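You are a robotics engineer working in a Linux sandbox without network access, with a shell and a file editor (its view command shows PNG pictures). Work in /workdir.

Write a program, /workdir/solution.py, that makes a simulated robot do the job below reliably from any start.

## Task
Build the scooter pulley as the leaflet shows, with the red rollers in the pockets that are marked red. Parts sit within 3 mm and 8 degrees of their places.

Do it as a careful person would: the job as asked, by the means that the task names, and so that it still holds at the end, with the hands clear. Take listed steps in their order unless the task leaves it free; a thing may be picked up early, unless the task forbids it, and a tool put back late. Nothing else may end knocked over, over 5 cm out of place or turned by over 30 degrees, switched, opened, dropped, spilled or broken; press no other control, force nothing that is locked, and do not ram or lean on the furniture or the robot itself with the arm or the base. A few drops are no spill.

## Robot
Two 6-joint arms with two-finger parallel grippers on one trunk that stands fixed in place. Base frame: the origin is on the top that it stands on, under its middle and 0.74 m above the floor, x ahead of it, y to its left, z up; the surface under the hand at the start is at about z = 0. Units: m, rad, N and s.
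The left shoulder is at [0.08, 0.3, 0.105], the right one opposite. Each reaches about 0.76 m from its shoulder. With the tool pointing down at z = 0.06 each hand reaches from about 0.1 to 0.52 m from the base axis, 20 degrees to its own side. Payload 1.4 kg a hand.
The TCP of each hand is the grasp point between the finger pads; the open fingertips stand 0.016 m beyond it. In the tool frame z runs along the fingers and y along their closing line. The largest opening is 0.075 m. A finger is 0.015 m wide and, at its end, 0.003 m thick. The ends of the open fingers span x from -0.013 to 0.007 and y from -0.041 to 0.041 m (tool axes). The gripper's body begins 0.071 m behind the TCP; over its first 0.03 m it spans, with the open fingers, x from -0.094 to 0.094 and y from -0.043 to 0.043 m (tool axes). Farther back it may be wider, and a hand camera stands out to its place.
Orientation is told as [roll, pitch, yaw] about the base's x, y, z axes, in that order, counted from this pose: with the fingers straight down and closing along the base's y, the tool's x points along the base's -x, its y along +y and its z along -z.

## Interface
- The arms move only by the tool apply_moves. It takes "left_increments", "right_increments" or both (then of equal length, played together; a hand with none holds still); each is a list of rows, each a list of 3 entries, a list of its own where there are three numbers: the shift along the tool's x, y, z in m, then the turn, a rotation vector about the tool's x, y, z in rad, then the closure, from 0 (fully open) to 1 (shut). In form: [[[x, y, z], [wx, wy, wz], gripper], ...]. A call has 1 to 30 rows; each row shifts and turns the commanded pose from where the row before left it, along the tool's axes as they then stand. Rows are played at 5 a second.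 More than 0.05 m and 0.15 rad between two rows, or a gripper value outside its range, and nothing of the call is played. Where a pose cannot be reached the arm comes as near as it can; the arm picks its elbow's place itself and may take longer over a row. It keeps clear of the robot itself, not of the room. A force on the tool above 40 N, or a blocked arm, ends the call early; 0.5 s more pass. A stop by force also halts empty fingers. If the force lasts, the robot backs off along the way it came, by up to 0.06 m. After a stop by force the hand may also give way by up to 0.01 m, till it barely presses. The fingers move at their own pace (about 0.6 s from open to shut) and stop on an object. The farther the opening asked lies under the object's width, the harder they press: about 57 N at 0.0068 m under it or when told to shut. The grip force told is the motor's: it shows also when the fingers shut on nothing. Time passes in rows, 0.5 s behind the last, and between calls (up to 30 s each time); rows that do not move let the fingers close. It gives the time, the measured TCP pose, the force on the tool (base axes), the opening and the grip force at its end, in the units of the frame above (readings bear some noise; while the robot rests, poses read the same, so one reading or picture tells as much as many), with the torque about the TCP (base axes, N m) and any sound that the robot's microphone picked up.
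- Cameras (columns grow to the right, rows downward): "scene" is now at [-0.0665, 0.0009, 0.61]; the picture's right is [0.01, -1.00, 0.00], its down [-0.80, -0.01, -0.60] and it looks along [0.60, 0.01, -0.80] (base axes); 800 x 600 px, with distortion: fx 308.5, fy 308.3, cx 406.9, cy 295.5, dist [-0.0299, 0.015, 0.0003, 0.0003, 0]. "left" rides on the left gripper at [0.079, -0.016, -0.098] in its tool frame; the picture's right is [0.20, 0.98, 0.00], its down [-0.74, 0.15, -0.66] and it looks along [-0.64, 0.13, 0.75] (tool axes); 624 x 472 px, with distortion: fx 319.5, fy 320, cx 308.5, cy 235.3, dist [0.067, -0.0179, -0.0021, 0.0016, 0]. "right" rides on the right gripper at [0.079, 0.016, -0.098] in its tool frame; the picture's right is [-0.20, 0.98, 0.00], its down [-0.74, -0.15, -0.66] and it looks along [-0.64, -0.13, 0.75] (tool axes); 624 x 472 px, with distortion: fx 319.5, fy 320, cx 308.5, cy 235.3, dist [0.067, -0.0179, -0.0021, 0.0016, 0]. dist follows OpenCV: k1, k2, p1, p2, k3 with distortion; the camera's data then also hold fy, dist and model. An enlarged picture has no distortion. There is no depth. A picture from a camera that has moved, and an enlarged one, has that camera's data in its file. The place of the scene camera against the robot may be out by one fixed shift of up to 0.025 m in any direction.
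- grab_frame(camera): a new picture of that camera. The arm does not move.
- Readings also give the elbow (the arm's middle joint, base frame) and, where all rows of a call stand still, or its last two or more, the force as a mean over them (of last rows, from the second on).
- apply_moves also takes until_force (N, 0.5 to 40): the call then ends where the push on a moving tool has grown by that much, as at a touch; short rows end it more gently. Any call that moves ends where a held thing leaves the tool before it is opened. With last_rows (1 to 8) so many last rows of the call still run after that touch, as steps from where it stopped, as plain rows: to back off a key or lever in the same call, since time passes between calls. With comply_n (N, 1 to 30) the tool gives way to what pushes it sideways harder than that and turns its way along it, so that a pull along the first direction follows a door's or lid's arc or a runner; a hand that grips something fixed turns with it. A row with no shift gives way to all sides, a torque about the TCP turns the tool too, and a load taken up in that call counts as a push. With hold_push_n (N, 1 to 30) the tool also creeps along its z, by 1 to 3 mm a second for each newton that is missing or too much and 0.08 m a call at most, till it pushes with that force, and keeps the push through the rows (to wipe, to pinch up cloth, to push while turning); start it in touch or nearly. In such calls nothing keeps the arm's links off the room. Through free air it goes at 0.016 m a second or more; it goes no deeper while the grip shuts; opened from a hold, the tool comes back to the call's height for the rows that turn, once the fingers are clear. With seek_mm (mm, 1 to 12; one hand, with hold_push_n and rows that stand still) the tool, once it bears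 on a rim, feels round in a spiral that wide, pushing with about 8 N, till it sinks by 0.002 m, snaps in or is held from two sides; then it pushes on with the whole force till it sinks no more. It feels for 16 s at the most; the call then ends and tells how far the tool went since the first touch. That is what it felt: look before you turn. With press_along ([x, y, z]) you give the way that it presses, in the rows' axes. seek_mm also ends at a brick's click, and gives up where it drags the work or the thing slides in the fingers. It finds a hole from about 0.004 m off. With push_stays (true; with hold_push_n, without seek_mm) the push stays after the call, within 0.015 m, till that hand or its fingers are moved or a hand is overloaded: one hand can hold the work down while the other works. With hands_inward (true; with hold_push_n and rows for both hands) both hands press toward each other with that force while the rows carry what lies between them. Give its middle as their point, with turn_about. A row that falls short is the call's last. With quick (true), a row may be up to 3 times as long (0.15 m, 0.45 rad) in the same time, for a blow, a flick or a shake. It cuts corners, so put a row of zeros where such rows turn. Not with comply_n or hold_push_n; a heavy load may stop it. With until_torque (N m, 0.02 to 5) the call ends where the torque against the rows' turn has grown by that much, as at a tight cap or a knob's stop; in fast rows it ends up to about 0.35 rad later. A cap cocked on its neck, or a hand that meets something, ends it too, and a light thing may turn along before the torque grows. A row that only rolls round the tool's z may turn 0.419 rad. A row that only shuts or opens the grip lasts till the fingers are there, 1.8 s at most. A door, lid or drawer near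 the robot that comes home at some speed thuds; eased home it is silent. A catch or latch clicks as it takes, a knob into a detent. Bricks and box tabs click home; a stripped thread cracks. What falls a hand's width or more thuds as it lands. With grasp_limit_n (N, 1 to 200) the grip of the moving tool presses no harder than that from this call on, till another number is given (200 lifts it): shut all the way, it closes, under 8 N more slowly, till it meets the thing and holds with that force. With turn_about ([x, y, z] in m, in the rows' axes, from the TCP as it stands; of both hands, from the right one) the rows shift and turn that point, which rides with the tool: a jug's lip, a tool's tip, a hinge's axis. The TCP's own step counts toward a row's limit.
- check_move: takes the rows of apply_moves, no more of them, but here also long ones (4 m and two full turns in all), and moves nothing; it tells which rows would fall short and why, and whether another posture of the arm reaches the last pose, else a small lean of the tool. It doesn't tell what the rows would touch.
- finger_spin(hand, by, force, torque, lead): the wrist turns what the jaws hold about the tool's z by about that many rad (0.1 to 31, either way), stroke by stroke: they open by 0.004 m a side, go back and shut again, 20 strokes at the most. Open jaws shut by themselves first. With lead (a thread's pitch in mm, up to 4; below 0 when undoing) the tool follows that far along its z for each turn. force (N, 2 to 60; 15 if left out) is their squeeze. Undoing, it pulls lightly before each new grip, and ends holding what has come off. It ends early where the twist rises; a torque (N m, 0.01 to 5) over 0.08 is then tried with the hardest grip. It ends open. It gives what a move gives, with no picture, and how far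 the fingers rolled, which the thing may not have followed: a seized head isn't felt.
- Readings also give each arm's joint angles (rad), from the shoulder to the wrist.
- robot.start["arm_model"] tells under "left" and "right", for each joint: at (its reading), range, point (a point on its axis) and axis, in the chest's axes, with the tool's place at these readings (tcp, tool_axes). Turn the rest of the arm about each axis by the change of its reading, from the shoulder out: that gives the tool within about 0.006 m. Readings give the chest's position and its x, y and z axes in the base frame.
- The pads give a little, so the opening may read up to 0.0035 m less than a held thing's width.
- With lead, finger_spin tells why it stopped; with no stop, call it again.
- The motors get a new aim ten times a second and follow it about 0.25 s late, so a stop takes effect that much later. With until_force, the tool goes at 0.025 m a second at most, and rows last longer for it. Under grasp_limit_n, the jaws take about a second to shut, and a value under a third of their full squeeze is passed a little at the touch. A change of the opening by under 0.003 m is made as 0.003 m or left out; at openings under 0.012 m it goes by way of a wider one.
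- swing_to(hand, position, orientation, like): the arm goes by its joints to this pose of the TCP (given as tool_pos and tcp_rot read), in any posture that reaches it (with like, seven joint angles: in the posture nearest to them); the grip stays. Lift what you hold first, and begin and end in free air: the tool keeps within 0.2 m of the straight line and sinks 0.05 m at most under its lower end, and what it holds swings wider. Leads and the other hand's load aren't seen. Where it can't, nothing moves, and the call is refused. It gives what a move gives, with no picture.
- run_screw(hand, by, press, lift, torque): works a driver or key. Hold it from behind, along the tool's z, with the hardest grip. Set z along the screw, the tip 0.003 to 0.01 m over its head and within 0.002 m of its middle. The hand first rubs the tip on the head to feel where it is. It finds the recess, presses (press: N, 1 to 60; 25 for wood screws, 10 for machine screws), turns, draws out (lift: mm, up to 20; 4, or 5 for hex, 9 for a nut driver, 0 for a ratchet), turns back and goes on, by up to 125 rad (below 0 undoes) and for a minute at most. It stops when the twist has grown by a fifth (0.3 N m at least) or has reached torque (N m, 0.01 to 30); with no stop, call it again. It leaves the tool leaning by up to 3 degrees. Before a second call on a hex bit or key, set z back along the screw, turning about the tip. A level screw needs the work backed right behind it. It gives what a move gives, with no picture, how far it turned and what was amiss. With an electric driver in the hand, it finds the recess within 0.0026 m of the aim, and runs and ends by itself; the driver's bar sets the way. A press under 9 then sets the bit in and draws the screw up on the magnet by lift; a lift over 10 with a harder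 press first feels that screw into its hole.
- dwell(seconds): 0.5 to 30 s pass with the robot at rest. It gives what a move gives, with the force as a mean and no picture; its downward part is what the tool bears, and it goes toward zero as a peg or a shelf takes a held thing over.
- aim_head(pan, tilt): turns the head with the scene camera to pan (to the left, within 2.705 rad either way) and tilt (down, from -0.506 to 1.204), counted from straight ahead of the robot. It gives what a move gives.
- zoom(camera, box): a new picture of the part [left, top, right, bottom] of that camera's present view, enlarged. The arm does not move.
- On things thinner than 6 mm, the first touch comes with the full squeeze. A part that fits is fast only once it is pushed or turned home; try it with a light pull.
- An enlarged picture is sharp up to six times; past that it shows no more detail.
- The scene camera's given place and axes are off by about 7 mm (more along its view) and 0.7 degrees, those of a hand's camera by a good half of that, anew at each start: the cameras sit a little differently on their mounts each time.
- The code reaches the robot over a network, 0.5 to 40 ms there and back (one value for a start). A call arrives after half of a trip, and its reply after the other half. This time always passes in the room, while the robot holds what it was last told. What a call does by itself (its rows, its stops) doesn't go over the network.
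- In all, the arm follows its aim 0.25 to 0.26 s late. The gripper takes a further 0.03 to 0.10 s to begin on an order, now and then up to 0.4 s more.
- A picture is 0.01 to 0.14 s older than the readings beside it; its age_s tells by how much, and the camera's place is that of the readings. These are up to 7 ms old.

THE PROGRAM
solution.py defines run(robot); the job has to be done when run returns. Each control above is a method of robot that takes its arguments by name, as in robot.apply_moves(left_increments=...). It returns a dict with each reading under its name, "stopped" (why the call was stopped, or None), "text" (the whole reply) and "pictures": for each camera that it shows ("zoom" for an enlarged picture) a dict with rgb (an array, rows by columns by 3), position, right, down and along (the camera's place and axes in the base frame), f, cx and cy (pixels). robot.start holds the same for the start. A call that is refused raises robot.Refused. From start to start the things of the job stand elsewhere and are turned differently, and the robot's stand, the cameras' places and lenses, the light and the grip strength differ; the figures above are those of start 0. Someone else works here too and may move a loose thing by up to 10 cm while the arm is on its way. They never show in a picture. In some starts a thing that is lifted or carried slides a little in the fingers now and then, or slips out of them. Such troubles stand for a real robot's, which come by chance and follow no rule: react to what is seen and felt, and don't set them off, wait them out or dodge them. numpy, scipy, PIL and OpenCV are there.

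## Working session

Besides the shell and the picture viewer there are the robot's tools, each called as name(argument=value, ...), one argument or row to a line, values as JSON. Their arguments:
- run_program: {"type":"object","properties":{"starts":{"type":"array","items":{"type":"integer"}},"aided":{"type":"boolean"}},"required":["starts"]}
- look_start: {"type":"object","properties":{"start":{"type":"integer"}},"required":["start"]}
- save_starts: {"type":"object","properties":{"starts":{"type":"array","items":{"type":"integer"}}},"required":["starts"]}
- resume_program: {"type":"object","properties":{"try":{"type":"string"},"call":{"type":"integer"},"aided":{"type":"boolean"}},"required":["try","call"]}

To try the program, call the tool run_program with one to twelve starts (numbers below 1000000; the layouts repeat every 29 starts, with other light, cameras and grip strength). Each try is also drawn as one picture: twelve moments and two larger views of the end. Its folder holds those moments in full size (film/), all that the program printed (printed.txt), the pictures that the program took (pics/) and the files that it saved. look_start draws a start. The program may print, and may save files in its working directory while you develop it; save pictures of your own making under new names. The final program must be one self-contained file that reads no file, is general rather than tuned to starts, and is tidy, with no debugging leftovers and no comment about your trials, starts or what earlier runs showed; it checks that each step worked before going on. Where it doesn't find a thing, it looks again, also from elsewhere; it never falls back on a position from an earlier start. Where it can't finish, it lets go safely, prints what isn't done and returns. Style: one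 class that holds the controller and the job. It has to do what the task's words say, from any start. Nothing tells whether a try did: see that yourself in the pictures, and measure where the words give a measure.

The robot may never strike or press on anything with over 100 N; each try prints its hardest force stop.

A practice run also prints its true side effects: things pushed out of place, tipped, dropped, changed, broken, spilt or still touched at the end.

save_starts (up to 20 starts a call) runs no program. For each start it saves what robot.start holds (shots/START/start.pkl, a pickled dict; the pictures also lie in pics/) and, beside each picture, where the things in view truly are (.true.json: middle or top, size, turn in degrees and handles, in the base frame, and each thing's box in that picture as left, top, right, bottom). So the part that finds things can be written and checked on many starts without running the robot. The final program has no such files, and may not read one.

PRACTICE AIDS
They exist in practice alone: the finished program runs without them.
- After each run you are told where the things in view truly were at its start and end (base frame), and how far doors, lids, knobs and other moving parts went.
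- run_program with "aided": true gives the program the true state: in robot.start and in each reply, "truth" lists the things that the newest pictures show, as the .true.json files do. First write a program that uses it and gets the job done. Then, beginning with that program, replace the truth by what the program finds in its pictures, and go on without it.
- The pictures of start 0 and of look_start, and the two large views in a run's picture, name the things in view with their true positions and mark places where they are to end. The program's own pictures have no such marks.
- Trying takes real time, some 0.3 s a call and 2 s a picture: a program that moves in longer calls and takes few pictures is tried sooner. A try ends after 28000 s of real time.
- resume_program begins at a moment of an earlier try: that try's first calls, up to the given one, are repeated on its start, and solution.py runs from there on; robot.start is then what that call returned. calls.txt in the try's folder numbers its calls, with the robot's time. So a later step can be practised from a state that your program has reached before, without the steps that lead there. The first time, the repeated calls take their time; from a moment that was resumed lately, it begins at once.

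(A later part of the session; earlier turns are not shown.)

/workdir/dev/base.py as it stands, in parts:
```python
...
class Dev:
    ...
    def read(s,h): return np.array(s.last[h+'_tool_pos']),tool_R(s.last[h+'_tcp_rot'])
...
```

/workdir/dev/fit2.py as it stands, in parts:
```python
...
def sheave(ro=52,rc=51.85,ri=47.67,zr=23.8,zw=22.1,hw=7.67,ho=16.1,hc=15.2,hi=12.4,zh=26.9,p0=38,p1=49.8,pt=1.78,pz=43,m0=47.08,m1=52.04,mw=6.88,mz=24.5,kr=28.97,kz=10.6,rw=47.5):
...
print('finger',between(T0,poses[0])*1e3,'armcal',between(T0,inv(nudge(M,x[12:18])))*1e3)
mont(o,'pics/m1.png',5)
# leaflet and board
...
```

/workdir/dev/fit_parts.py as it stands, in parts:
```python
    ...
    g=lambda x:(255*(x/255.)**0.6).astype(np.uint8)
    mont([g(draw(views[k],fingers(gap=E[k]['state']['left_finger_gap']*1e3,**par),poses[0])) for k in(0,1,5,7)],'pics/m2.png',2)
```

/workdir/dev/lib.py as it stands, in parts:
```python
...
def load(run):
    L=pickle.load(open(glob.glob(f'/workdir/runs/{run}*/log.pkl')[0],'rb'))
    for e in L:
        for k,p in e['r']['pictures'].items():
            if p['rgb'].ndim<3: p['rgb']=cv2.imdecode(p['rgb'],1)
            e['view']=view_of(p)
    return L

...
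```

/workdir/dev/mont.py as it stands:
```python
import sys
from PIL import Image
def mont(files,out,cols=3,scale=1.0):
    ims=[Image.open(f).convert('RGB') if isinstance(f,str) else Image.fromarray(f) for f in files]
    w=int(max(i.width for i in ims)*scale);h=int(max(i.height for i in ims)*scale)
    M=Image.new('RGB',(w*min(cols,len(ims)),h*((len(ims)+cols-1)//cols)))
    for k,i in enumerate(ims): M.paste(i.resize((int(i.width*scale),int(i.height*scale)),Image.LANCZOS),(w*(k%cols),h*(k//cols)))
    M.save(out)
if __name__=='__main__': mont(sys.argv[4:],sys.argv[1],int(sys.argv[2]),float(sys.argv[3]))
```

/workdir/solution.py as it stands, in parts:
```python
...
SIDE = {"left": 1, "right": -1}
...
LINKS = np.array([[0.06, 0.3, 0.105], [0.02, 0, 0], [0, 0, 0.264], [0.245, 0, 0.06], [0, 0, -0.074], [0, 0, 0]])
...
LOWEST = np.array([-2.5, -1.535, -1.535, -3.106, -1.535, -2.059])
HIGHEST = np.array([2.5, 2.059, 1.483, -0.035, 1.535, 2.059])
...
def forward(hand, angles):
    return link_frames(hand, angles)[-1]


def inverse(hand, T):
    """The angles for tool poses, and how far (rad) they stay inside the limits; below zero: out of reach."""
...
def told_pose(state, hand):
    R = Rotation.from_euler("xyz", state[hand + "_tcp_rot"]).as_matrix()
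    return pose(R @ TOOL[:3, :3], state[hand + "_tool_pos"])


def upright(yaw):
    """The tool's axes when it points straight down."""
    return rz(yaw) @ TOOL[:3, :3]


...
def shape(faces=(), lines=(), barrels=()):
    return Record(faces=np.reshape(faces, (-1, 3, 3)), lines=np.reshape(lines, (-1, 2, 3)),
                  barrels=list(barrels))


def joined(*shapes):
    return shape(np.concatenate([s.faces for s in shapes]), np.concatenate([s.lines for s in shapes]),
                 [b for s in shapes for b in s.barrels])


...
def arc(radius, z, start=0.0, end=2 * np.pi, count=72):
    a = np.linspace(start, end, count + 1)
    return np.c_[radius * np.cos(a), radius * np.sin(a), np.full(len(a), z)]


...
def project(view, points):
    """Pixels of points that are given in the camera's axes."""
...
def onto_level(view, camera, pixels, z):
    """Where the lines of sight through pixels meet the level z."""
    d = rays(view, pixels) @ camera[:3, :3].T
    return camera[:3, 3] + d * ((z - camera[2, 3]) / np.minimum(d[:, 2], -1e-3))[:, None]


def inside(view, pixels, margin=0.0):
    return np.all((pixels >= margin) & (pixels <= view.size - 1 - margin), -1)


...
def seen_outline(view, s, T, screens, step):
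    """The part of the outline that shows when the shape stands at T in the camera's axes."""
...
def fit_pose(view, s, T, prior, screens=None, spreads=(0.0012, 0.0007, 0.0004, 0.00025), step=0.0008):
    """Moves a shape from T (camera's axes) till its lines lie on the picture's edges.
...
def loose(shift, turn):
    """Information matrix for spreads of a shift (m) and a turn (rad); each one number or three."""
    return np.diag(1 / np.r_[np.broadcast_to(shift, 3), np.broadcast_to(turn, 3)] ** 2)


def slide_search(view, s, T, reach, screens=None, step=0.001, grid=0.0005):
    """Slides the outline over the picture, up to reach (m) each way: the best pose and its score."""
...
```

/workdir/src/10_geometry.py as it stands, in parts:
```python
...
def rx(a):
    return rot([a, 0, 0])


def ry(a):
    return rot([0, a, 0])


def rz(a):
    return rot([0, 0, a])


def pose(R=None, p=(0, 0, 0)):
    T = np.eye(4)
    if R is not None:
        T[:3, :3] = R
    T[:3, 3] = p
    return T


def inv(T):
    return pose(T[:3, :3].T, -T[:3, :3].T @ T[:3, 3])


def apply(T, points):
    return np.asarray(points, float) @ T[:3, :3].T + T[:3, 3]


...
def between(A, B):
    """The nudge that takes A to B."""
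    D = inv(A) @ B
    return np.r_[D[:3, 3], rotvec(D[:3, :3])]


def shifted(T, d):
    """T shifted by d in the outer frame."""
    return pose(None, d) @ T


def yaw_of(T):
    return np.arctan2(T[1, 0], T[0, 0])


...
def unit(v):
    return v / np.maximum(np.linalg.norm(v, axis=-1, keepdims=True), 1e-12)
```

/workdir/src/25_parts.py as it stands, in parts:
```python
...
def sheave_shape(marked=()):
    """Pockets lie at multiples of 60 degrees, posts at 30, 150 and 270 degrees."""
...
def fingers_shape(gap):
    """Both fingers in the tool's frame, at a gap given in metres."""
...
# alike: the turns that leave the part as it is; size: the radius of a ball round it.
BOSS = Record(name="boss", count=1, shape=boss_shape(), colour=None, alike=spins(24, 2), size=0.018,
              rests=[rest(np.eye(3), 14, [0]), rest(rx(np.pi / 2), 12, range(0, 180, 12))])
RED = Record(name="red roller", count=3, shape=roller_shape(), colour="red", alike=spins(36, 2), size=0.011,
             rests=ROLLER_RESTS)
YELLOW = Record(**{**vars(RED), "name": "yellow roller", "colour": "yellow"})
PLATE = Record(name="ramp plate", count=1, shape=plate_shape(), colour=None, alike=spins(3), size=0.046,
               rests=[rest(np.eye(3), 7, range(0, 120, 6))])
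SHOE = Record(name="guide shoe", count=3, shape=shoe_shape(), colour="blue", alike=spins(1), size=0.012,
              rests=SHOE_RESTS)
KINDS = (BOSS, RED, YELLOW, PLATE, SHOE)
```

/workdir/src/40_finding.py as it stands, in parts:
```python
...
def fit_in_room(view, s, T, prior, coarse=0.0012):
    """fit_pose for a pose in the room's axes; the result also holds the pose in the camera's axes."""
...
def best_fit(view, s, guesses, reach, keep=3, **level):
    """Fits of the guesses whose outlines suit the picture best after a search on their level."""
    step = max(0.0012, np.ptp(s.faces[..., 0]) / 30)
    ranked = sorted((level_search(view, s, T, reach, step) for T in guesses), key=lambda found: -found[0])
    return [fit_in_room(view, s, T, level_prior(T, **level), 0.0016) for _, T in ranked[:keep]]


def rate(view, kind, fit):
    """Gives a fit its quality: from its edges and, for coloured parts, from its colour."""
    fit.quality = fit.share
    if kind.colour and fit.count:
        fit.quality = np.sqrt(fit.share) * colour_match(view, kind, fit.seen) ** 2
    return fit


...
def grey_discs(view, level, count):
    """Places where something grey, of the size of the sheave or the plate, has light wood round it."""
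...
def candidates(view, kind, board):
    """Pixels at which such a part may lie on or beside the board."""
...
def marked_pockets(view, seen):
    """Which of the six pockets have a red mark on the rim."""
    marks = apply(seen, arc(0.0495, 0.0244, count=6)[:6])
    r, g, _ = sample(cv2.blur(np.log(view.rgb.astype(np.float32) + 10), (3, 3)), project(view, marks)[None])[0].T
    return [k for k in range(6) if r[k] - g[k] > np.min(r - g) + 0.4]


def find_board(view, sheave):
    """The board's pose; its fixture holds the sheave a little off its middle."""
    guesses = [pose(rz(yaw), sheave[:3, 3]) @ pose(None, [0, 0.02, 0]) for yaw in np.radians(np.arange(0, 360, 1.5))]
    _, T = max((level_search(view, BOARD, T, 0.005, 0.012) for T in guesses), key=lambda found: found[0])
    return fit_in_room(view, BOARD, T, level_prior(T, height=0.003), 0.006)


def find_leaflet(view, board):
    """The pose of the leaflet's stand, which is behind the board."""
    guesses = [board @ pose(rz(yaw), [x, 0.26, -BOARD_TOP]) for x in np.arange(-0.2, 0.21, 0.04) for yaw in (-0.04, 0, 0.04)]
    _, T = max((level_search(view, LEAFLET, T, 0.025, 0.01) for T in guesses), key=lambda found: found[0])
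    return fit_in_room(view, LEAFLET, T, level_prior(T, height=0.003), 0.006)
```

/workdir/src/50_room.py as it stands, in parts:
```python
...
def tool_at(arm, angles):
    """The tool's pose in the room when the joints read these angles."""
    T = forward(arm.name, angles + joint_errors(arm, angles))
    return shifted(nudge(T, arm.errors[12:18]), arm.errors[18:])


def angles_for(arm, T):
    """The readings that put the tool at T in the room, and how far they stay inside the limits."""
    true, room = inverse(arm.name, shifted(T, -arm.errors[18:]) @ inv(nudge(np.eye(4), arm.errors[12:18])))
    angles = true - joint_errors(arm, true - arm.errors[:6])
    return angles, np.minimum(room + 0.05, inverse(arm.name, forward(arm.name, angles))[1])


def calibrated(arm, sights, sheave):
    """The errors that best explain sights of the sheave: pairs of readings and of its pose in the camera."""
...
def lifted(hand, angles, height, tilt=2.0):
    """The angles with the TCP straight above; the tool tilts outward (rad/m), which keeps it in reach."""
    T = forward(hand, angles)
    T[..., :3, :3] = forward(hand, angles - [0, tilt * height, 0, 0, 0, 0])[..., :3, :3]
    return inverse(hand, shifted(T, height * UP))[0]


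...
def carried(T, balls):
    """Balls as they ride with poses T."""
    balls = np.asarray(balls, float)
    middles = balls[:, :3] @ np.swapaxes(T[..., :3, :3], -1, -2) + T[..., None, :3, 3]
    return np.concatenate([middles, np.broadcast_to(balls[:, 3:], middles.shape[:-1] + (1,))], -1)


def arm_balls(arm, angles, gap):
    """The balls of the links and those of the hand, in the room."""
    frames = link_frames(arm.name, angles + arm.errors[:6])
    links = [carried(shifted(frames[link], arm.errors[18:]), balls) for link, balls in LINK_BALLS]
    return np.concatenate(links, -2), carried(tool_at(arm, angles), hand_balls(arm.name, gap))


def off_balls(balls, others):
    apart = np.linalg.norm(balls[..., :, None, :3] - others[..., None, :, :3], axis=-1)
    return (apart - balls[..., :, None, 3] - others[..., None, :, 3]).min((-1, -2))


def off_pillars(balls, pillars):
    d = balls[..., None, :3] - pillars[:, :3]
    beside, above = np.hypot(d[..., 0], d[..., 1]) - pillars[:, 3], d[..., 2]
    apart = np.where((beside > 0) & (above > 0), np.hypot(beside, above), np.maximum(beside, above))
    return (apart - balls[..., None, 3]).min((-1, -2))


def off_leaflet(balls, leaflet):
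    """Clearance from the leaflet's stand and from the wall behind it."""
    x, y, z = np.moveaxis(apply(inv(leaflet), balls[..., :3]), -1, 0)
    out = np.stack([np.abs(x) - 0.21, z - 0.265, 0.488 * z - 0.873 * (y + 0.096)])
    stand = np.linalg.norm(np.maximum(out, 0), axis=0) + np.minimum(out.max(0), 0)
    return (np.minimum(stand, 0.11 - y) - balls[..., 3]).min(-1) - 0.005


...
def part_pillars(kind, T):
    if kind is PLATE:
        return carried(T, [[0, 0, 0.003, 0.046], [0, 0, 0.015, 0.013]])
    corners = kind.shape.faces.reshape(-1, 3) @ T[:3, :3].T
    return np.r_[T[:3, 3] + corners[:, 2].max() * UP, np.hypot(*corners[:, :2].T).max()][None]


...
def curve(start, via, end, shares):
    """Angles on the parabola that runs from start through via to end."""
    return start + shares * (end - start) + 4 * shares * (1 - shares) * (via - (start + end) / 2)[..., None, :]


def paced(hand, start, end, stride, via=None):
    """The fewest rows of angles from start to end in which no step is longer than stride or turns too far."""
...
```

```bash
cd /workdir && cat > src/55_grasps.py <<'EOF'
# ---------------------------------------------------------------- grasps and seats

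FINGERTIP = np.array([-0.0046, 0, 0.0158])
PITCHES = np.radians(np.arange(-42, 43, 7))
HOVER = 0.03
CRUISE = 0.115


def grasp(yaw, pitch, height):
    """The tool's pose over a part's origin, with the middle of the fingertips at that height."""
    R = upright(yaw) @ ry(pitch)
    return pose(R, height * UP - R @ FINGERTIP)


def grasps_of(kind):
    """The tool's poses in a part's frame (but for the turns that leave the part as it is), and the width held."""
    if kind is BOSS:
        return np.array([grasp(0, pitch, 0.004) for pitch in PITCHES]), 0.024
    if kind is PLATE:
        return np.array([grasp(yaw, pitch, 0.007 + 0.004 * abs(pitch))
                         for yaw in np.radians(range(0, 120, 12)) for pitch in PITCHES]), 0.026
    if kind is SHOE:
        return np.array([grasp(yaw, pitch, 0.001) for yaw in (0, np.pi) for pitch in PITCHES]), 0.016
    return np.array([pose(rx(np.pi / 2)) @ grasp(0, 0, -0.0005)]), 0.014


def seat(kind, turn, radius, heights, slack, R=None, rolls=0.0):
    """A part's place in the sheave's frame, at a turn (degrees) and a radius (mm).

    heights (mm) of the part's origin: where it enters, where it is let go and where it ends.
    slack: the shifts (mm) outward and sideways and the three turns (degrees) that still let it in.
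    """
    axes = pose(rz(np.radians(turn))) @ pose(None, [radius / 1000, 0, 0])
    entry, release, home = np.array(heights) / 1000
    return Record(kind=kind, axes=axes, T=axes @ pose(R), entry=entry, release=release,
                  home=axes @ pose(R, [-rolls / 1000, 0, home]), slack=np.r_[np.array(slack[:2]) / 1000, np.radians(slack[2:])])


def seats_of(marked):
    seats = [seat(BOSS, 0, 0, (41.2, 27, 14), (0.35, 0.35, 1.5, 1.5, 90)),
             seat(PLATE, 30, 0, (28, 28, 28), (0.4, 0.4, 1.2, 1.2, 0.5))]
    seats += [seat(RED if k in marked else YELLOW, 60 * k, 27.5, (31.1, 25, 19), (1.3, 0.45, 2.5, 20, 2), rx(np.pi / 2), 2.5)
              for k in range(6)]
    return seats + [seat(SHOE, turn, 40, (50.5, 36, 33.5), (0.7, 0.45, 2, 3, 2)) for turn in (30, 150, 270)]


def load_balls(kind, held):
    """The balls of a held part in the tool's frame."""
    if kind is PLATE:
        return carried(held, np.c_[np.r_[arc(0.041, 0, count=16), arc(0.02, 0, count=6)], np.full(24, 0.006)])
    return carried(held, [[0, 0, 0, kind.size]])


EOF
cat > src/60_class.py <<'EOF'
# ---------------------------------------------------------------- the controller and the job

class PulleyBuilder:
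    def __init__(self, robot):
        self.robot = robot
        self.state = robot.start
        self.scene = view_of(robot.start["pictures"]["scene"])
        self.arms = [self.new_arm(name) for name in SIDE]
        self.random = np.random.default_rng(0)
        self.sheave = self.board = self.leaflet = None
        self.sheave_shape = sheave_shape()
        self.open_seats = []
        self.built = []
        self.lying = []

    def new_arm(self, name):
        view, tool = view_of(self.state["pictures"][name]), told_pose(self.state, name)
        return Record(name=name, view=view, eye=inv(tool) @ view.told, command=tool, closure=0.0, held=None,
                      errors=np.zeros(len(ERROR_SPREADS)), calibrated=False,
                      bias=np.zeros(6), lag=np.array([0.002, 0.011, 0.009, 0.009, 0.009, 0.008]))

    # ------------------------------------------------------------ moving

    def angles(self, arm):
        return inverse(arm.name, told_pose(self.state, arm.name))[0]

    def tool(self, arm):
        return tool_at(arm, self.angles(arm))

    def gap(self, arm):
        return self.state[arm.name + "_finger_gap"]

    def other(self, arm):
        return self.arms[arm is self.arms[0]]

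    def play(self, arm, aims):
        """Commands rows of joint angles; False where the robot ended the move early."""
        for first in range(0, len(aims), 30):
            rows = []
            for T in forward(arm.name, np.array(aims[first:first + 30])):
                step, arm.command = between(arm.command, T), T
                rows.append([step[:3].tolist(), step[3:].tolist(), arm.closure])
            self.state = self.robot.apply_moves(**{arm.name + "_increments": rows})
            if self.state["stopped"] or "out of reach" in self.state["text"]:
                arm.command = told_pose(self.state, arm.name)
                return False
        return True

    def aim(self, arm):
        return inverse(arm.name, arm.command)[0]

    def move(self, arm, legs):
        """Moves through legs of (angles, stride, via). Each joint is aimed past its goal by what friction holds back."""
        at, aims = self.angles(arm), [self.aim(arm)]
        for goal, stride, via in legs:
            way = goal - (at if via is None else curve(at, via, goal, np.array([[0.8]]))[0])
            heading = np.sign(way) * (np.abs(way) > arm.lag / 3)
            aims += list(paced(arm.name, aims[-1], goal + arm.bias + arm.lag * heading, stride, via))
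            at = goal
        if not self.play(arm, aims[1:]):
            return False
        miss = np.clip(at - self.angles(arm), -0.01, 0.01) * (np.abs(way) > 0.015)
        arm.bias += 0.25 * miss
        arm.lag += 0.1 * miss * heading
        return True

    def set_gap(self, arm, gap):
        arm.closure = float(np.clip(1 - gap / 0.075, 0, 1))

    def grip(self, arm, gap):
        self.set_gap(arm, gap)
        self.play(arm, [self.aim(arm)] * 2)

    def pillars(self, without):
        things = [part_pillars(part.kind, part.T) for part in self.lying if part is not without]
        things += [part_pillars(part.kind, self.sheave @ part.T) for part in self.built
                   if part.kind in (PLATE, SHOE)]
        return np.concatenate(things + [carried(self.sheave, SHEAVE_PILLARS), carried(self.board, BOARD_PILLARS)])

    def clearance(self, arm, angles, gap, without=None, load=None):
        """How far the arm stays from everything but the part named; load: balls that the hand carries."""
        links, hand = arm_balls(arm, angles, gap)
        if load is not None:
            hand = np.concatenate([hand, carried(tool_at(arm, angles), load)], -2)
        whole, other = np.concatenate([links, hand], -2), self.other(arm)
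        foot = pose(None, arm.errors[18:])
        stands = carried(foot, [[0, 0, 0.05, 0.055], [0.06, 0.3, 0.13, 0.055], [0.06, -0.3, 0.13, 0.055]])
        apart = [(hand[..., 2] - hand[..., 3]).min(-1) - BOARD_TOP,
                 off_pillars(hand, stands),
                 off_pillars(whole, carried(foot, [[-0.01, 0, 0.7, 0.05]])),
                 off_balls(hand, links[..., :8, :]),
                 off_balls(whole, np.concatenate(arm_balls(other, self.angles(other), self.gap(other)))) - 0.02]
        if self.leaflet is not None:
            apart += [off_pillars(hand, self.pillars(without)), off_leaflet(whole, self.leaflet)]
        return np.min(apart, 0)

    def at_cruise(self, arm, angles):
        """The angles as far up toward the cruising height as the arm goes freely."""
        climb = CRUISE - tool_at(arm, angles)[2, 3]
        options = np.array([lifted(arm.name, angles, share * max(climb, 0), tilt)
                            for share in (1, 0.6, 0.3, 0) for tilt in (2, 0, 4)])
        free = np.minimum(self.clearance(arm, options, self.gap(arm)), 0.01)
        return options[np.argmax(free - (inverse(arm.name, forward(arm.name, options))[1] < 0.015))]

    def way_between(self, arm, start, end):
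        """Angles to pass through, so that the arm keeps clear and the hand stays near the straight line."""
        gap = max(self.gap(arm), 0.075 * (1 - arm.closure))
        load = arm.held and load_balls(arm.held.kind, arm.held.T)
        shares = np.linspace(0, 1, 21)[:, None]
        ends = forward(arm.name, np.array([start, end]))[:, :3, 3]
        straight = ends[0] + shares * (ends[1] - ends[0])
        via, spread = (start + end) / 2, 0.05 + 0.2 * min(np.abs(end - start).max(), 1.5)
        for attempt in range(12):
            vias = via + spread * 0.8 ** attempt * np.r_[np.zeros((1, 6)), self.random.normal(size=(30, 6))]
            angles = curve(start, vias, end, shares)
            T = forward(arm.name, angles)
            free = self.clearance(arm, angles, gap, load=load)
            outside = np.maximum(LOWEST + 0.02 - angles, angles - HIGHEST + 0.02).max(-1)
            outside = np.maximum(outside, 0.02 - inverse(arm.name, T)[1]).clip(0)
            stray = np.linalg.norm(T[..., :3, 3] - straight, axis=-1).max(-1)
            cost = (3000 * (0.025 - free).clip(0) ** 2 + 30 * outside).sum(-1) + 4 * stray
            cost += 0.3 * np.linalg.norm(vias - (start + end) / 2, axis=-1)
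            best = np.argmin(cost)
            via = vias[best]
            clear = free[best].min() > min(0.012, free[best, [0, -1]].min() - 0.002) and not outside[best, 1:-1].any()
            if clear and (attempt > 2 or stray[best] < 0.02):
                return via
        return via if free[best].min() > 0.002 else None

    def travel(self, arm, goal):
        """Up, across and down to the goal's angles."""
        start, end = self.at_cruise(arm, self.angles(arm)), self.at_cruise(arm, goal)
        via = self.way_between(arm, start, end)
        return via is not None and self.move(arm, [(start, 0.025, None), (end, 0.045, via), (goal, 0.02, None)])

    def land(self, arm, goal, near=0.0012):
        """Comes down on the goal's angles from a little above, till the readings agree."""
        for _ in range(3):
            if not self.move(arm, [(lifted(arm.name, goal, 0.015), 0.01, None), (goal, 0.007, None)]):
                return False
            if np.abs(between(self.tool(arm), tool_at(arm, goal))[:3]).max() < near:
                break
        return True

    def park(self, arm):
        """Folds the arm where it neither hides the board from the scene camera nor is near it."""
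        now = self.angles(arm)
        options = np.array([[turn, shoulder, elbow, -shoulder - elbow - 0.35, 0, 0] for turn in np.arange(-2, 2.1, 0.2)
                            for shoulder, elbow in ((-0.6, 0.6), (-0.3, 0.5), (-0.05, 0.45))])
        cost = 0.02 * np.abs(options - now).sum(1) + 100 * (0.04 - self.clearance(arm, options, self.gap(arm))).clip(0)
        if self.board is not None:
            balls = np.concatenate(arm_balls(arm, options, self.gap(arm)), -2)
            spots = np.stack(np.meshgrid(np.linspace(-0.33, 0.33, 23), np.linspace(-0.12, 0.12, 9), [0]), -1)
            spots = apply(self.board, spots.reshape(-1, 3))
            eye = self.scene.camera[:3, 3]
            aside = np.linalg.norm(np.cross(balls[..., None, :3] - eye, unit(spots - eye)), axis=-1)
            cost += 10 * (aside < balls[..., 3:] + 0.01).any(1).mean(1)
            cost -= 2 * np.linalg.norm(balls[..., None, :2] - spots[:, :2], axis=-1).min(-1).mean(-1) - options[:, 1]
        goal = options[np.argmin(cost)]
        if np.abs(goal - now).max() > 0.1:
            self.travel(arm, goal)

    # ------------------------------------------------------------ looking

    def zoom(self, camera, wide, points):
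        """An enlarged picture that holds the points (camera's axes)."""
        pixels = np.clip(project(wide, points), 0, wide.size)
        low, high = pixels.min(0), pixels.max(0)
        half = wide.size / 2 * np.clip(((high - low) / wide.size).max(), 1 / 6, 0.9)
        middle = np.clip((low + high) / 2, half, wide.size - half)
        box = [int(edge) for edge in np.r_[middle - half, middle + half]]
        return view_of(self.robot.zoom(camera=camera, box=box)["pictures"]["zoom"])

    def scene_look(self, points):
        view = self.zoom("scene", self.scene, apply(inv(self.scene.camera), points))
        view.camera = self.scene.camera
        return view

    def hand_look(self, arm, points):
        camera = self.tool(arm) @ arm.eye
        view = self.zoom(arm.name, arm.view, apply(inv(camera), points))
        view.camera, view.screens = camera, apply(inv(arm.eye), fingers_shape(self.gap(arm)).faces)
        return view

    def find_sheave(self):
        """Finds the sheave, its marks, the board and the leaflet with the scene camera."""
        for place in grey_discs(self.scene, BOARD_TOP + 0.02, 5):
            view = self.scene_look(ball_round(place, 0.07))
            guesses = [pose(rz(yaw), place - 0.02 * UP) for yaw in np.radians(range(0, 120, 5))]
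            fits = best_fit(view, self.sheave_shape, guesses, 0.02, keep=4, height=0.03, shift=0.03, tilt=0.02)
            fit = max(fits, key=lambda f: f.share)
            marked = marked_pockets(view, fit.seen)
            if fit.share < 0.45 or len(marked) != RED.count:
                continue
            drop = (BOARD_TOP - fit.T[2, 3]) * UP
            self.scene.camera = shifted(self.scene.camera, drop)
            self.sheave = pose(rz(yaw_of(fit.T)), fit.T[:3, 3] + drop)
            self.sheave_shape, self.open_seats = sheave_shape(marked), seats_of(marked)
            self.board = levelled(find_board(self.scene, self.sheave).T, BOARD_TOP)
            self.leaflet = levelled(find_leaflet(self.scene, self.board).T, 0)
            return True
        return False

    def gather(self, view, kinds):
        """Adds the parts that a picture shows lying about to the map."""
        for kind in kinds:
            for pixel in candidates(view, kind, self.board):
                place = onto_level(view, view.camera, pixel, BOARD_TOP + 0.012)[0]
                taken = [(self.sheave, 0.056)] + [(part.T, part.kind.size + 0.003) for part in self.lying]
                if any(np.linalg.norm((T[:3, 3] - place)[:2]) < size for T, size in taken):
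                    continue
                if not inside(view, project(view, apply(inv(view.camera), ball_round(place, kind.size)))).all():
                    continue
                fit = spot(view, kind, pixel)
                if fit.quality > kind.enough:
                    self.lying.append(Record(kind=kind, T=fit.T, quality=fit.quality))

    def survey(self):
        """Maps the parts on the board with the scene camera."""
        for arm in self.arms:
            self.park(arm)
        self.lying = []
        views = [self.scene_look(apply(self.board, [[x + dx, y, 0.01] for dx in (-0.14, 0.14) for y in (-0.16, 0.16)]))
                 for x in (-0.23, 0, 0.23)]
        for kind in (PLATE, RED, YELLOW, SHOE, BOSS):
            for view in views:
                self.gather(view, [kind] * any(s.kind is kind for s in self.open_seats))

    def calibrate(self, arm):
        """Learns where the camera sits by the fingers and how the joints are off, from sights of the sheave."""
        self.set_gap(arm, 0.075)
        if self.other(arm).calibrated:
            arm.errors[18:] = self.other(arm).errors[18:]
        middle, sights = apply(self.sheave, 0.02 * UP), []
        bearing = np.arctan2(middle[1] - LINKS[0, 1] * SIDE[arm.name], middle[0] - LINKS[0, 0])
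        for roll, tilt, lean, back in ((0, 0.1, 0, 0.22), (1.1, 0, 0.2, 0.19), (1.7, 0.35, -0.1, 0.19),
                                       (-0.3, 0.4, 0, 0.19), (-1.1, 0, -0.2, 0.19), (-1.7, 0.35, 0.1, 0.19)):
            options = []
            for more in np.arange(0, 0.8, 0.1):
                R = rz(bearing) @ ry(-tilt - more) @ rx(lean) @ upright(roll)
                T = pose(R, middle - R @ (arm.eye[:3, 3] + back * unit(np.array([-0.42, 0.1 * SIDE[arm.name], 0.9]))))
                options.append(shifted(T, max(0, 0.12 - 0.02 * bool(sights) - T[2, 3]) * UP))
            angles, room = angles_for(arm, np.array(options))
            fine = (room > 0.05) & (self.clearance(arm, angles, 0.075) > 0.015)
            if not fine.any() or not self.travel(arm, angles[np.argmax(fine)]):
                continue
            view = self.hand_look(arm, np.r_[ball_round(middle, 0.065 if sights else 0.09), self.fingertips(arm)])
            if not sights:
                self.find_fingers(arm, view)
            fit = best_slide(view, self.sheave_shape, self.sheave, 0.02 if sights else 0.06)
            if fit.share > 0.45:
                sights.append((self.angles(arm), fit.seen))
                arm.errors = calibrated(arm, sights, self.sheave)
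        arm.calibrated = len(sights) > 2

    def fingertips(self, arm):
        half = self.gap(arm) / 2 + 0.012
        return apply(self.tool(arm), [[-0.01, y, z] for y in (-half, half) for z in (-0.015, 0.02)])

    def find_fingers(self, arm, view):
        fingers = fingers_shape(self.gap(arm))
        seen, _ = slide_search(view, fingers, inv(arm.eye), 0.012)
        fit = fit_pose(view, fingers, seen, loose(0.005, 0.005), spreads=(0.002, 0.0012, 0.0007, 0.0004, 0.00025))
        if fit.share > 0.4:
            arm.eye = inv(fit.T)
            view.camera, view.screens = self.tool(arm) @ arm.eye, apply(fit.T, fingers.faces)

    # ------------------------------------------------------------ planning

    def pose_costs(self, arm, T, gap, heights, without=None):
        """How awkward tool poses are, together with the way up from them; infinite where they can't be used."""
        flat = T.reshape(-1, 4, 4)
        cost = np.full(len(flat), np.inf)
        angles, room = angles_for(arm, flat)
        open_to = np.nonzero((room > 0.025) & (flat[:, 2, 2] < -0.55))[0]
        if len(open_to):
            above = np.array([lifted(arm.name, angles[open_to], height, tilt) for height, tilt in heights])
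            room = np.minimum(room[open_to], inverse(arm.name, forward(arm.name, above))[1].min(0))
            free = self.clearance(arm, above, gap, without).min(0)
            slant = np.arccos(flat[open_to, 2, :3] @ unit(arm.eye[:3, 3] - FINGERTIP))
            cost[open_to] = np.where((room > 0.025) & (free > -0.001), 1.5 * (slant - 0.45) ** 2
                                     + 2 * (1 - room / 0.12).clip(0) + 3 * (1 - free / 0.004).clip(0), np.inf)
        return cost.reshape(T.shape[:-2])

    def pick_costs(self, arm, part, grasps, width):
        """Costs by grasp and by turn of the part."""
        T = part.T @ part.kind.alike @ grasps[:, None]
        return self.pose_costs(arm, T, width + 0.012, ((0, 0), (0.012, 2), (HOVER, 2)), part)

    def place_poses(self, kind, seats, grasps, height):
        """Tool poses by grasp, seat and turn of the part."""
        targets = np.array([shifted(self.sheave @ s.T, height(s) * UP) for s in seats])
        return targets[:, None] @ kind.alike @ grasps[:, None, None]

    def place_costs(self, arm, kind, seats, grasps, width):
        T = self.place_poses(kind, seats, grasps, lambda s: s.release + 0.002)
        rise = max(seats[0].entry - seats[0].release, 0.015 * (kind is PLATE))
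        return self.pose_costs(arm, T, width + 0.005, ((0, 0), (rise + 0.004, 0), (rise + 0.02, 2)))

    def plan(self, kind):
        """The least awkward way to take one of these parts to a seat: cost, arm, part and grasp."""
        grasps, width = grasps_of(kind)
        seats = [s for s in self.open_seats if s.kind is kind]
        plans = []
        for arm in self.arms:
            placing = self.place_costs(arm, kind, seats, grasps, width).min((1, 2)) + 1.5 * (not arm.calibrated)
            for part in self.lying:
                if part.kind is kind:
                    cost = self.pick_costs(arm, part, grasps, width) + placing[:, None]
                    g, k = np.unravel_index(np.argmin(cost), cost.shape)
                    plans.append(Record(cost=cost[g, k], arm=arm, part=part, grasp=kind.alike[k] @ grasps[g], width=width))
        return min(plans, key=lambda p: p.cost, default=None)

    # ------------------------------------------------------------ picking

    def sight(self, arm, part):
        """Looks at a lying part with the hand's camera and corrects its pose; False where it isn't there."""
        view = self.hand_look(arm, ball_round(part.T[:3, 3], part.kind.size + 0.016))
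        guesses = [pose(rz(yaw) @ part.T[:3, :3], part.T[:3, 3]) for yaw in (-0.15, 0, 0.15)]
        fits = [rate(view, part.kind, fit) for fit in best_fit(view, part.kind.shape, guesses, 0.014, keep=2, height=0.003)]
        fit = max(fits, key=lambda f: f.quality)
        if fit.quality > part.kind.enough:
            part.T = fit.T
        return fit.quality > part.kind.enough

    def pick(self, plan):
        arm, part = plan.arm, plan.part
        self.set_gap(arm, plan.width + 0.012)
        if not self.travel(arm, lifted(arm.name, angles_for(arm, part.T @ plan.grasp)[0], HOVER)):
            return False
        if not self.sight(arm, part):
            return False
        goal, room = angles_for(arm, part.T @ plan.grasp)
        if room < 0.01 or not self.land(arm, goal):
            return False
        self.grip(arm, 0)
        held = pose(plan.grasp[:3, :3].T, (inv(self.tool(arm)) @ part.T)[:3, 3] * [1, 0, 1])
        self.lying = [other for other in self.lying if other is not part]
        arm.held = Record(kind=part.kind, T=held, width=plan.width)
        return True

    def look_in_hand(self, arm):
        """Measures the held part and the sheave in one picture."""
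        held, tool = arm.held, self.tool(arm)
        points = np.r_[apply(self.sheave, arc(0.054, 0.024, count=12)), ball_round(apply(tool, held.T[:3, 3]), held.kind.size + 0.005)]
        view = self.hand_look(arm, points)
        turn = np.kron(np.eye(2), held.T[:3, :3])
        prior = turn.T @ loose([0.003, 0.001, 0.003], [0.02, 0.08, 0.02]) @ turn
        seen, _ = slide_search(view, held.kind.shape, inv(arm.eye) @ held.T, 0.004, view.screens)
        fit = rate(view, held.kind, fit_in_room(view, held.kind.shape, view.camera @ seen, prior))
        held.T = arm.eye @ fit.seen
        view.screens = np.r_[view.screens, apply(fit.seen, held.kind.shape.faces)]
        return self.see_sheave(view), fit

    def see_sheave(self, view):
        whole = joined(self.sheave_shape, *[shape(apply(part.T, part.kind.shape.faces)) for part in self.built])
        fit, = best_fit(view, whole, [self.sheave], 0.005, tilt=0.005, yaw=0.05)
        if fit.share > 0.4:
            self.sheave = fit.T
        return fit


def run(robot):
    PulleyBuilder(robot).build()
EOF
cat >> src/10_geometry.py <<'EOF'
def levelled(T, z):
    return pose(rz(yaw_of(T)), [T[0, 3], T[1, 3], z])


def ball_round(middle, radius):
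    """Points on a ball."""
    return middle + radius * unit(np.indices((3, 3, 3)).reshape(3, -1).T - 1.0)


EOF
python - <<'EOF'
import re
p='/workdir/src/40_finding.py';s=open(p).read()
s=s.replace('''def rate(view, kind, fit):''','''def best_slide(view, s, T, reach):
    """A fit for a camera whose own pose is known only roughly."""
    slides = []
    for yaw in np.array([-2, -1, 0, 1, 2]) * (0.02 + reach):
        seen = inv(view.camera) @ T @ pose(rz(yaw))
        slides += [slide_search(view, s, pose(seen[:3, :3], seen[:3, 3] * (1 + more * reach)), reach, None, 0.004, 0.0012)
                   for more in (-1.6, -0.8, 0, 0.8, 1.6)]
    fits = [fit_in_room(view, s, view.camera @ seen, loose(0.02, 0.1), 0.0025)
            for seen, _ in sorted(slides, key=lambda found: -found[1])[:4]]
    return max(fits, key=lambda fit: fit.share)


def rate(view, kind, fit):''')
open(p,'w').write(s)
p='/workdir/src/25_parts.py';s=open(p).read()
s=s.replace("size=0.018,","size=0.018, enough=0.5,").replace("size=0.011,","size=0.011, enough=0.3,").replace("size=0.046,","size=0.046, enough=0.45,").replace("size=0.012,","size=0.012, enough=0.3,")
open(p,'w').write(s)
EOF
cat > dev/tap.py <<'EOF'
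# ---- development tap
import pickle, time, traceback
np.set_printoptions(precision=2,suppress=True,linewidth=200)
LOG=[];FITS=[]
class Tap:
    def __init__(s,robot):
        s._r=robot;s.start=robot.start;s.Refused=robot.Refused;s.n=0;s._keep('start',{},robot.start)
    def _keep(s,name,kw,r):
        rr={k:v for k,v in r.items() if k!='pictures'};rr['pictures']={}
        for k,p in r['pictures'].items():
            p['call']=s.n
            rr['pictures'][k]={**p,'rgb':cv2.imencode('.jpg',p['rgb'][...,::-1],[cv2.IMWRITE_JPEG_QUALITY,95,cv2.IMWRITE_JPEG_SAMPLING_FACTOR,cv2.IMWRITE_JPEG_SAMPLING_FACTOR_444])[1]}
        LOG.append(dict(name=name,kw=kw,r=rr))
    def __getattr__(s,name):
        def f(**kw):
            s.n+=1;r=getattr(s._r,name)(**kw);s._keep(name,kw,r)
            odd=[l for l in r['text'].split('\n') if not l.startswith(('clock','left_','right_','chest','head pan','left joints allow','right joints allow'))]
            if name not in('zoom','grab_frame') and (odd or r['stopped']): print(f'[{s.n}] ROBOT',name,r['stopped'],odd)
            return r
        return f
_view_of=view_of
def view_of(p):
    v=_view_of(p);v.call=p.get('call');return v
def say(*a): print(f'[{len(LOG)-1}]',*[round(float(x),2) if isinstance(x,(float,np.floating)) else x for x in a])
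def note(tag,view,name,seen,**more): FITS.append(dict(tag=tag,call=view.call,name=name,seen=seen,camera=view.camera,screens=view.screens.astype(np.float32),**more))
def tapped(robot,job):
    try: job(Tap(robot))
    except Exception: print(traceback.format_exc())
    finally: pickle.dump((LOG,FITS),open('log2.pkl','wb'))
EOF
cat > dev/mk.sh <<'EOF'
#!/bin/sh
cd /workdir; cat src/*.py dev/tap.py "$@" > solution.py; python -m py_compile solution.py
EOF
cat > dev/e6.py <<'EOF'
_spot=spot
def spot(view,kind,pixel,*a,**k):
    f=_spot(view,kind,pixel,*a,**k);note('spot',view,kind.name,f.seen,q=f.quality,share=f.share);return f
_bs=best_slide
def best_slide(view,s,T,reach):
    f=_bs(view,s,T,reach);note('cal',view,'sheave',f.seen,share=f.share,q=f.share,d=between(T,f.T));return f
def job(robot):
    b=PulleyBuilder(robot);t=time.process_time()
    ok=b.find_sheave();say(ok,b.sheave[:3,3]*1e3,np.degrees(yaw_of(b.sheave)),[round(np.degrees(yaw_of(s.axes))) for s in b.open_seats if s.kind is RED],time.process_time()-t)
    b.survey();say([(p.kind.name[:3],round(float(p.quality),2)) for p in b.lying],time.process_time()-t)
    FITS.append(dict(tag='map',sheave=b.sheave,board=b.board,leaflet=b.leaflet,lying=[(p.kind.name,p.T) for p in b.lying],camera=b.scene.camera))
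    plans=[b.plan(k) for k in KINDS];say([(p.arm.name[0],round(float(p.cost),1)) for p in plans if p],time.process_time()-t)
    arm=plans[1].arm;b.calibrate(arm);say(arm.calibrated,(arm.errors*1e3).round().astype(int),time.process_time()-t)
def run(robot): tapped(robot,job)
EOF
cat >> dev/lib.py <<'EOF'
def load2(run):
    L,F=pickle.load(open(glob.glob(f'/workdir/runs/{int(run):03d}_*/log2.pkl')[0],'rb'));return L,F
def pic(L,n,cam=None):
    P=L[n]['r']['pictures'];p=dict(P[cam] if cam else list(P.values())[0]);p['rgb']=np.ascontiguousarray(cv2.imdecode(p['rgb'],1)[...,::-1]);v=view_of(p);v.call=n;return v
SHAPES={k.name:k.shape for k in KINDS};SHAPES['sheave']=sheave_shape((0,2,4));KIND={k.name:k for k in KINDS}
def fview(L,f):
    v=pic(L,f['call']);v.camera=f['camera'];v.screens=f['screens'].astype(float);return v
def crop(L,f,size=240,pad=1.5,lines=True):
    v=fview(L,f);s=SHAPES[f['name']];px=project(v,apply(f['seen'],s.faces.reshape(-1,3)));c=(px.min(0)+px.max(0))/2;h=np.ptp(px,axis=0).max()/2*pad;k=size/2/h
    im=cv2.warpAffine(v.rgb,np.array([[k,0,size/2-k*c[0]],[0,k,size/2-k*c[1]]]),(size,size),flags=cv2.INTER_CUBIC)
    p,a=seen_outline(v,s,f['seen'],v.screens,f['seen'][2,3]/v.f[0]/k*3)
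    for u,w in np.round((project(v,apply(f['seen'],p))-c)*k+size/2).astype(int):
        if lines and 0<=u<size and 0<=w<size: im[w,u]=(0,255,0)
    cv2.putText(im,f"{f['call']} {f['tag']} {f.get('q',0):.2f}",(2,12),0,.42,(255,255,255));return im
EOF
dev/mk.sh dev/e6.py
```

```text
(no output)
```

run_program(
  starts=[0,9,18],
  aided=true,
)

```text
start 0: the program ran to its end; ended at 58 s after 20 calls; force stops 0; side effects: none; picture: runs/008_start0/film.png
truly, at the start (base frame, m): red roller middle [0.206, 0.031, 0.024], turned -40.0 degrees; yellow roller middle [0.365, 0.224, 0.024], turned -40.0 degrees; red roller middle [0.171, -0.011, 0.024], turned -40.0 degrees; yellow roller middle [0.4, 0.267, 0.024], turned -40.0 degrees; red roller middle [0.136, -0.053, 0.024], turned -40.0 degrees; yellow roller middle [0.435, 0.309, 0.024], turned -40.0 degrees; pulley boss middle [0.476, 0.033, 0.029], turned 7.0 degrees; ramp plate middle [0.528, 0.232, 0.03], turned -130.0 degrees; guide shoe middle [0.201, -0.049, 0.023], turned 131.0 degrees; guide shoe middle [0.375, -0.1, 0.023], turned 52.0 degrees; guide shoe middle [0.222, -0.165, 0.023], turned 139.0 degrees; pulley sheave middle [0.336, 0.086, 0.037], turned -130.0 degrees; pulley board middle [0.351, 0.073, 0.015], turned -130.0 degrees; leaflet middle [0.548, -0.089, 0.133], turned -130.0 degrees
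truly, at the end (base frame, m): red roller middle [0.206, 0.031, 0.024], turned -40.0 degrees; yellow roller middle [0.365, 0.224, 0.024], turned -40.0 degrees; red roller middle [0.171, -0.011, 0.024], turned -40.0 degrees; yellow roller middle [0.4, 0.267, 0.024], turned -40.0 degrees; red roller middle [0.136, -0.053, 0.024], turned -40.0 degrees; yellow roller middle [0.435, 0.309, 0.024], turned -40.0 degrees; ramp plate middle [0.528, 0.232, 0.03], turned -130.0 degrees; guide shoe middle [0.201, -0.049, 0.023], turned 131.0 degrees; guide shoe middle [0.375, -0.1, 0.023], turned 52.0 degrees; guide shoe middle [0.222, -0.165, 0.023], turned 139.0 degrees; pulley sheave middle [0.336, 0.086, 0.037], turned -130.0 degrees; pulley board middle [0.351, 0.073, 0.015], turned -130.0 degrees; leaflet middle [0.548, -0.089, 0.133], turned -130.0 degrees
[1] True [355.27  78.78  15.  ] 111.55 [0, 120, -120] 1.33
[7] [('ram', 0.71), ('red', 0.57), ('red', 0.6), ('red', 0.68), ('yel', 0.62), ('yel', 0.63), ('yel', 0.64), ('gui', 0.5), ('gui', 0.41), ('gui', 0.44), ('bos', 0.69)] 4.79
[7] [('l', 1.5), ('l', 1.8), ('l', 1.8), ('l', 1.5), ('l', 1.5)] 5.31
[20] True [ 32  -2   2  27 -27 -23   0   0   0   8  -4   0   4   0   1  -2  -7   1  21 -13   1] 11.25

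start 9: the program ran to its end; ended at 49 s after 18 calls; force stops 0; side effects: none; picture: runs/008_start9/film.png
truly, at the start (base frame, m): red roller middle [0.209, 0.144, 0.024], turned 1.0 degrees; yellow roller middle [0.206, 0.394, 0.024], turned 1.0 degrees; red roller middle [0.21, 0.089, 0.024], turned 1.0 degrees; yellow roller middle [0.205, 0.449, 0.024], turned 1.0 degrees; red roller middle [0.21, 0.034, 0.024], turned 1.0 degrees; yellow roller middle [0.204, 0.504, 0.024], turned 1.0 degrees; pulley boss middle [0.401, 0.251, 0.029], turned -136.0 degrees; ramp plate middle [0.325, 0.506, 0.03], turned -89.0 degrees; guide shoe middle [0.353, 0.323, 0.023], turned -107.0 degrees; guide shoe middle [0.364, 0.198, 0.023], turned 90.0 degrees; guide shoe middle [0.246, 0.011, 0.023], turned -35.0 degrees; pulley sheave middle [0.272, 0.27, 0.037], turned -89.0 degrees; pulley board middle [0.292, 0.27, 0.015], turned -89.0 degrees
truly, at the end (base frame, m): red roller middle [0.209, 0.144, 0.024], turned 1.0 degrees; yellow roller middle [0.206, 0.394, 0.024], turned 1.0 degrees; red roller middle [0.21, 0.089, 0.024], turned 1.0 degrees; yellow roller middle [0.205, 0.449, 0.024], turned 1.0 degrees; red roller middle [0.21, 0.034, 0.024], turned 1.0 degrees; yellow roller middle [0.204, 0.504, 0.024], turned 1.0 degrees; pulley boss middle [0.401, 0.251, 0.029], turned -136.0 degrees; ramp plate middle [0.325, 0.506, 0.03], turned -89.0 degrees; guide shoe middle [0.353, 0.323, 0.023], turned -107.0 degrees; guide shoe middle [0.364, 0.198, 0.023], turned 90.0 degrees; guide shoe middle [0.246, 0.011, 0.023], turned -35.0 degrees; pulley sheave middle [0.272, 0.27, 0.037], turned -89.0 degrees; pulley board middle [0.292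, 0.27, 0.015], turned -89.0 degrees; leaflet middle [0.549, 0.26, 0.133], turned -90.0 degrees
[1] True [272.57 280.45  15.  ] 30.84 [0, 120, -120] 1.35
[6] [('ram', 0.68), ('red', 0.45), ('red', 0.48), ('red', 0.62), ('yel', 0.73), ('yel', 0.74), ('gui', 0.47), ('gui', 0.43), ('gui', 0.38)] 4.87
[6] [('l', 1.8), ('l', 1.8), ('l', 1.5), ('l', 1.5)] 5.34
[18] True [  5  -4   3   8   8  23   0  -1   1   4 -13   0   4   0   0  -3  -1  -1   3  10   0] 10.96

start 18: the program ran to its end; ended at 53 s after 20 calls; force stops 0; side effects: none; picture: runs/008_start18/film.png
truly, at the start (base frame, m): red roller middle [0.26, 0.099, 0.024], turned -41.0 degrees; yellow roller middle [0.424, 0.288, 0.024], turned -41.0 degrees; red roller middle [0.223, 0.058, 0.024], turned -41.0 degrees; yellow roller middle [0.46, 0.329, 0.024], turned -41.0 degrees; red roller middle [0.187, 0.016, 0.024], turned -41.0 degrees; yellow roller middle [0.496, 0.371, 0.024], turned -41.0 degrees; pulley boss middle [0.383, -0.039, 0.029], turned 51.0 degrees; ramp plate middle [0.587, 0.291, 0.03], turned -131.0 degrees; guide shoe middle [0.259, -0.011, 0.023], turned 150.0 degrees; guide shoe middle [0.307, 0.091, 0.023], turned -119.0 degrees; guide shoe middle [0.187, -0.104, 0.023], turned 103.0 degrees; pulley sheave middle [0.391, 0.151, 0.037], turned -131.0 degrees; pulley board middle [0.406, 0.137, 0.015], turned -131.0 degrees; leaflet middle [0.594, -0.046, 0.133], turned -131.0 degrees
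truly, at the end (base frame, m): red roller middle [0.26, 0.099, 0.024], turned -41.0 degrees; yellow roller middle [0.424, 0.288, 0.024], turned -41.0 degrees; red roller middle [0.223, 0.058, 0.024], turned -41.0 degrees; yellow roller middle [0.46, 0.329, 0.024], turned -41.0 degrees; red roller middle [0.187, 0.016, 0.024], turned -41.0 degrees; yellow roller middle [0.496, 0.371, 0.024], turned -41.0 degrees; pulley boss middle [0.383, -0.039, 0.029], turned 51.0 degrees; ramp plate middle [0.587, 0.291, 0.03], turned -131.0 degrees; guide shoe middle [0.259, -0.011, 0.023], turned 150.0 degrees; guide shoe middle [0.307, 0.091, 0.023], turned -119.0 degrees; guide shoe middle [0.187, -0.104, 0.023], turned 103.0 degrees; pulley sheave middle [0.391, 0.151, 0.037], turned -131.0 degrees; pulley board middle [0.406, 0.137, 0.015], turned -131.0 degrees; leaflet middle [0.594, -0.046, 0.133], turned -131.0 degrees
[2] True [377.44 130.63  15.  ] 108.53 [0, 120, -120] 2.24
[7] [('ram', 0.64), ('red', 0.55), ('red', 0.52), ('red', 0.6), ('yel', 0.74), ('yel', 0.73), ('yel', 0.74), ('gui', 0.48), ('gui', 0.47), ('gui', 0.45), ('bos', 0.66)] 5.87
[7] [('l', 1.5), ('l', 1.8), ('l', 1.8), ('l', 1.5), ('l', 1.5)] 6.41
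[20] True [-21  -1   4  42  72  47   0   0   0   6  -2   0   4   0   0  -6  -2  -2  -2 -22   1] 12.48
```

```bash
cd /workdir && python - <<'EOF'
s=open('dev/lib.py').read()
s=s.replace("def load2(run):\n    L,F=pickle.load(open(glob.glob(f'/workdir/runs/{int(run):03d}_*/log2.pkl')[0],'rb'))","def load2(run,start='*'):\n    L,F=pickle.load(open(glob.glob(f'/workdir/runs/{int(run):03d}_*t{start}/log2.pkl')[0],'rb'))")
open('dev/lib.py','w').write(s)
exec(s)
ims=[];big=[]
for st in (0,9,18):
    L,F=load2(8,st)
    ims+=[crop(L,f,150,1.3) for f in F if 'seen' in f]
    if st==9: big=[pic(L,n).rgb for n in (4,5,6)]
    print([(f['d']*1e3).round().tolist() for f in F if 'd' in f])
mont(ims,'pics/m1.png',12);mont(big,'pics/m2.png',3,.7)
EOF
```

```text
[[5.0, 12.0, 1.0, -31.0, 10.0, -8.0], [2.0, -2.0, 0.0, -3.0, 13.0, -2.0], [1.0, -2.0, 0.0, 3.0, 5.0, 4.0], [-1.0, 0.0, 1.0, -1.0, 3.0, 1.0], [0.0, -1.0, -0.0, -1.0, 4.0, 2.0], [-1.0, -0.0, 1.0, -6.0, 5.0, 0.0]]
[[-3.0, -15.0, 0.0, -9.0, -0.0, -32.0], [0.0, 4.0, -0.0, -6.0, 3.0, 1.0], [1.0, 1.0, 0.0, 8.0, -8.0, 7.0], [0.0, -0.0, 0.0, 1.0, 3.0, 0.0], [0.0, -1.0, 1.0, -9.0, 1.0, 0.0]]
[[-4.0, -13.0, 0.0, 28.0, 80.0, -33.0], [5.0, -2.0, -1.0, 0.0, 5.0, 1.0], [-0.0, 0.0, -1.0, -10.0, -1.0, 1.0], [-0.0, -0.0, -0.0, -2.0, 4.0, -2.0], [0.0, -2.0, -1.0, -2.0, 2.0, 1.0], [-1.0, -0.0, 0.0, -4.0, -0.0, -2.0]]
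```

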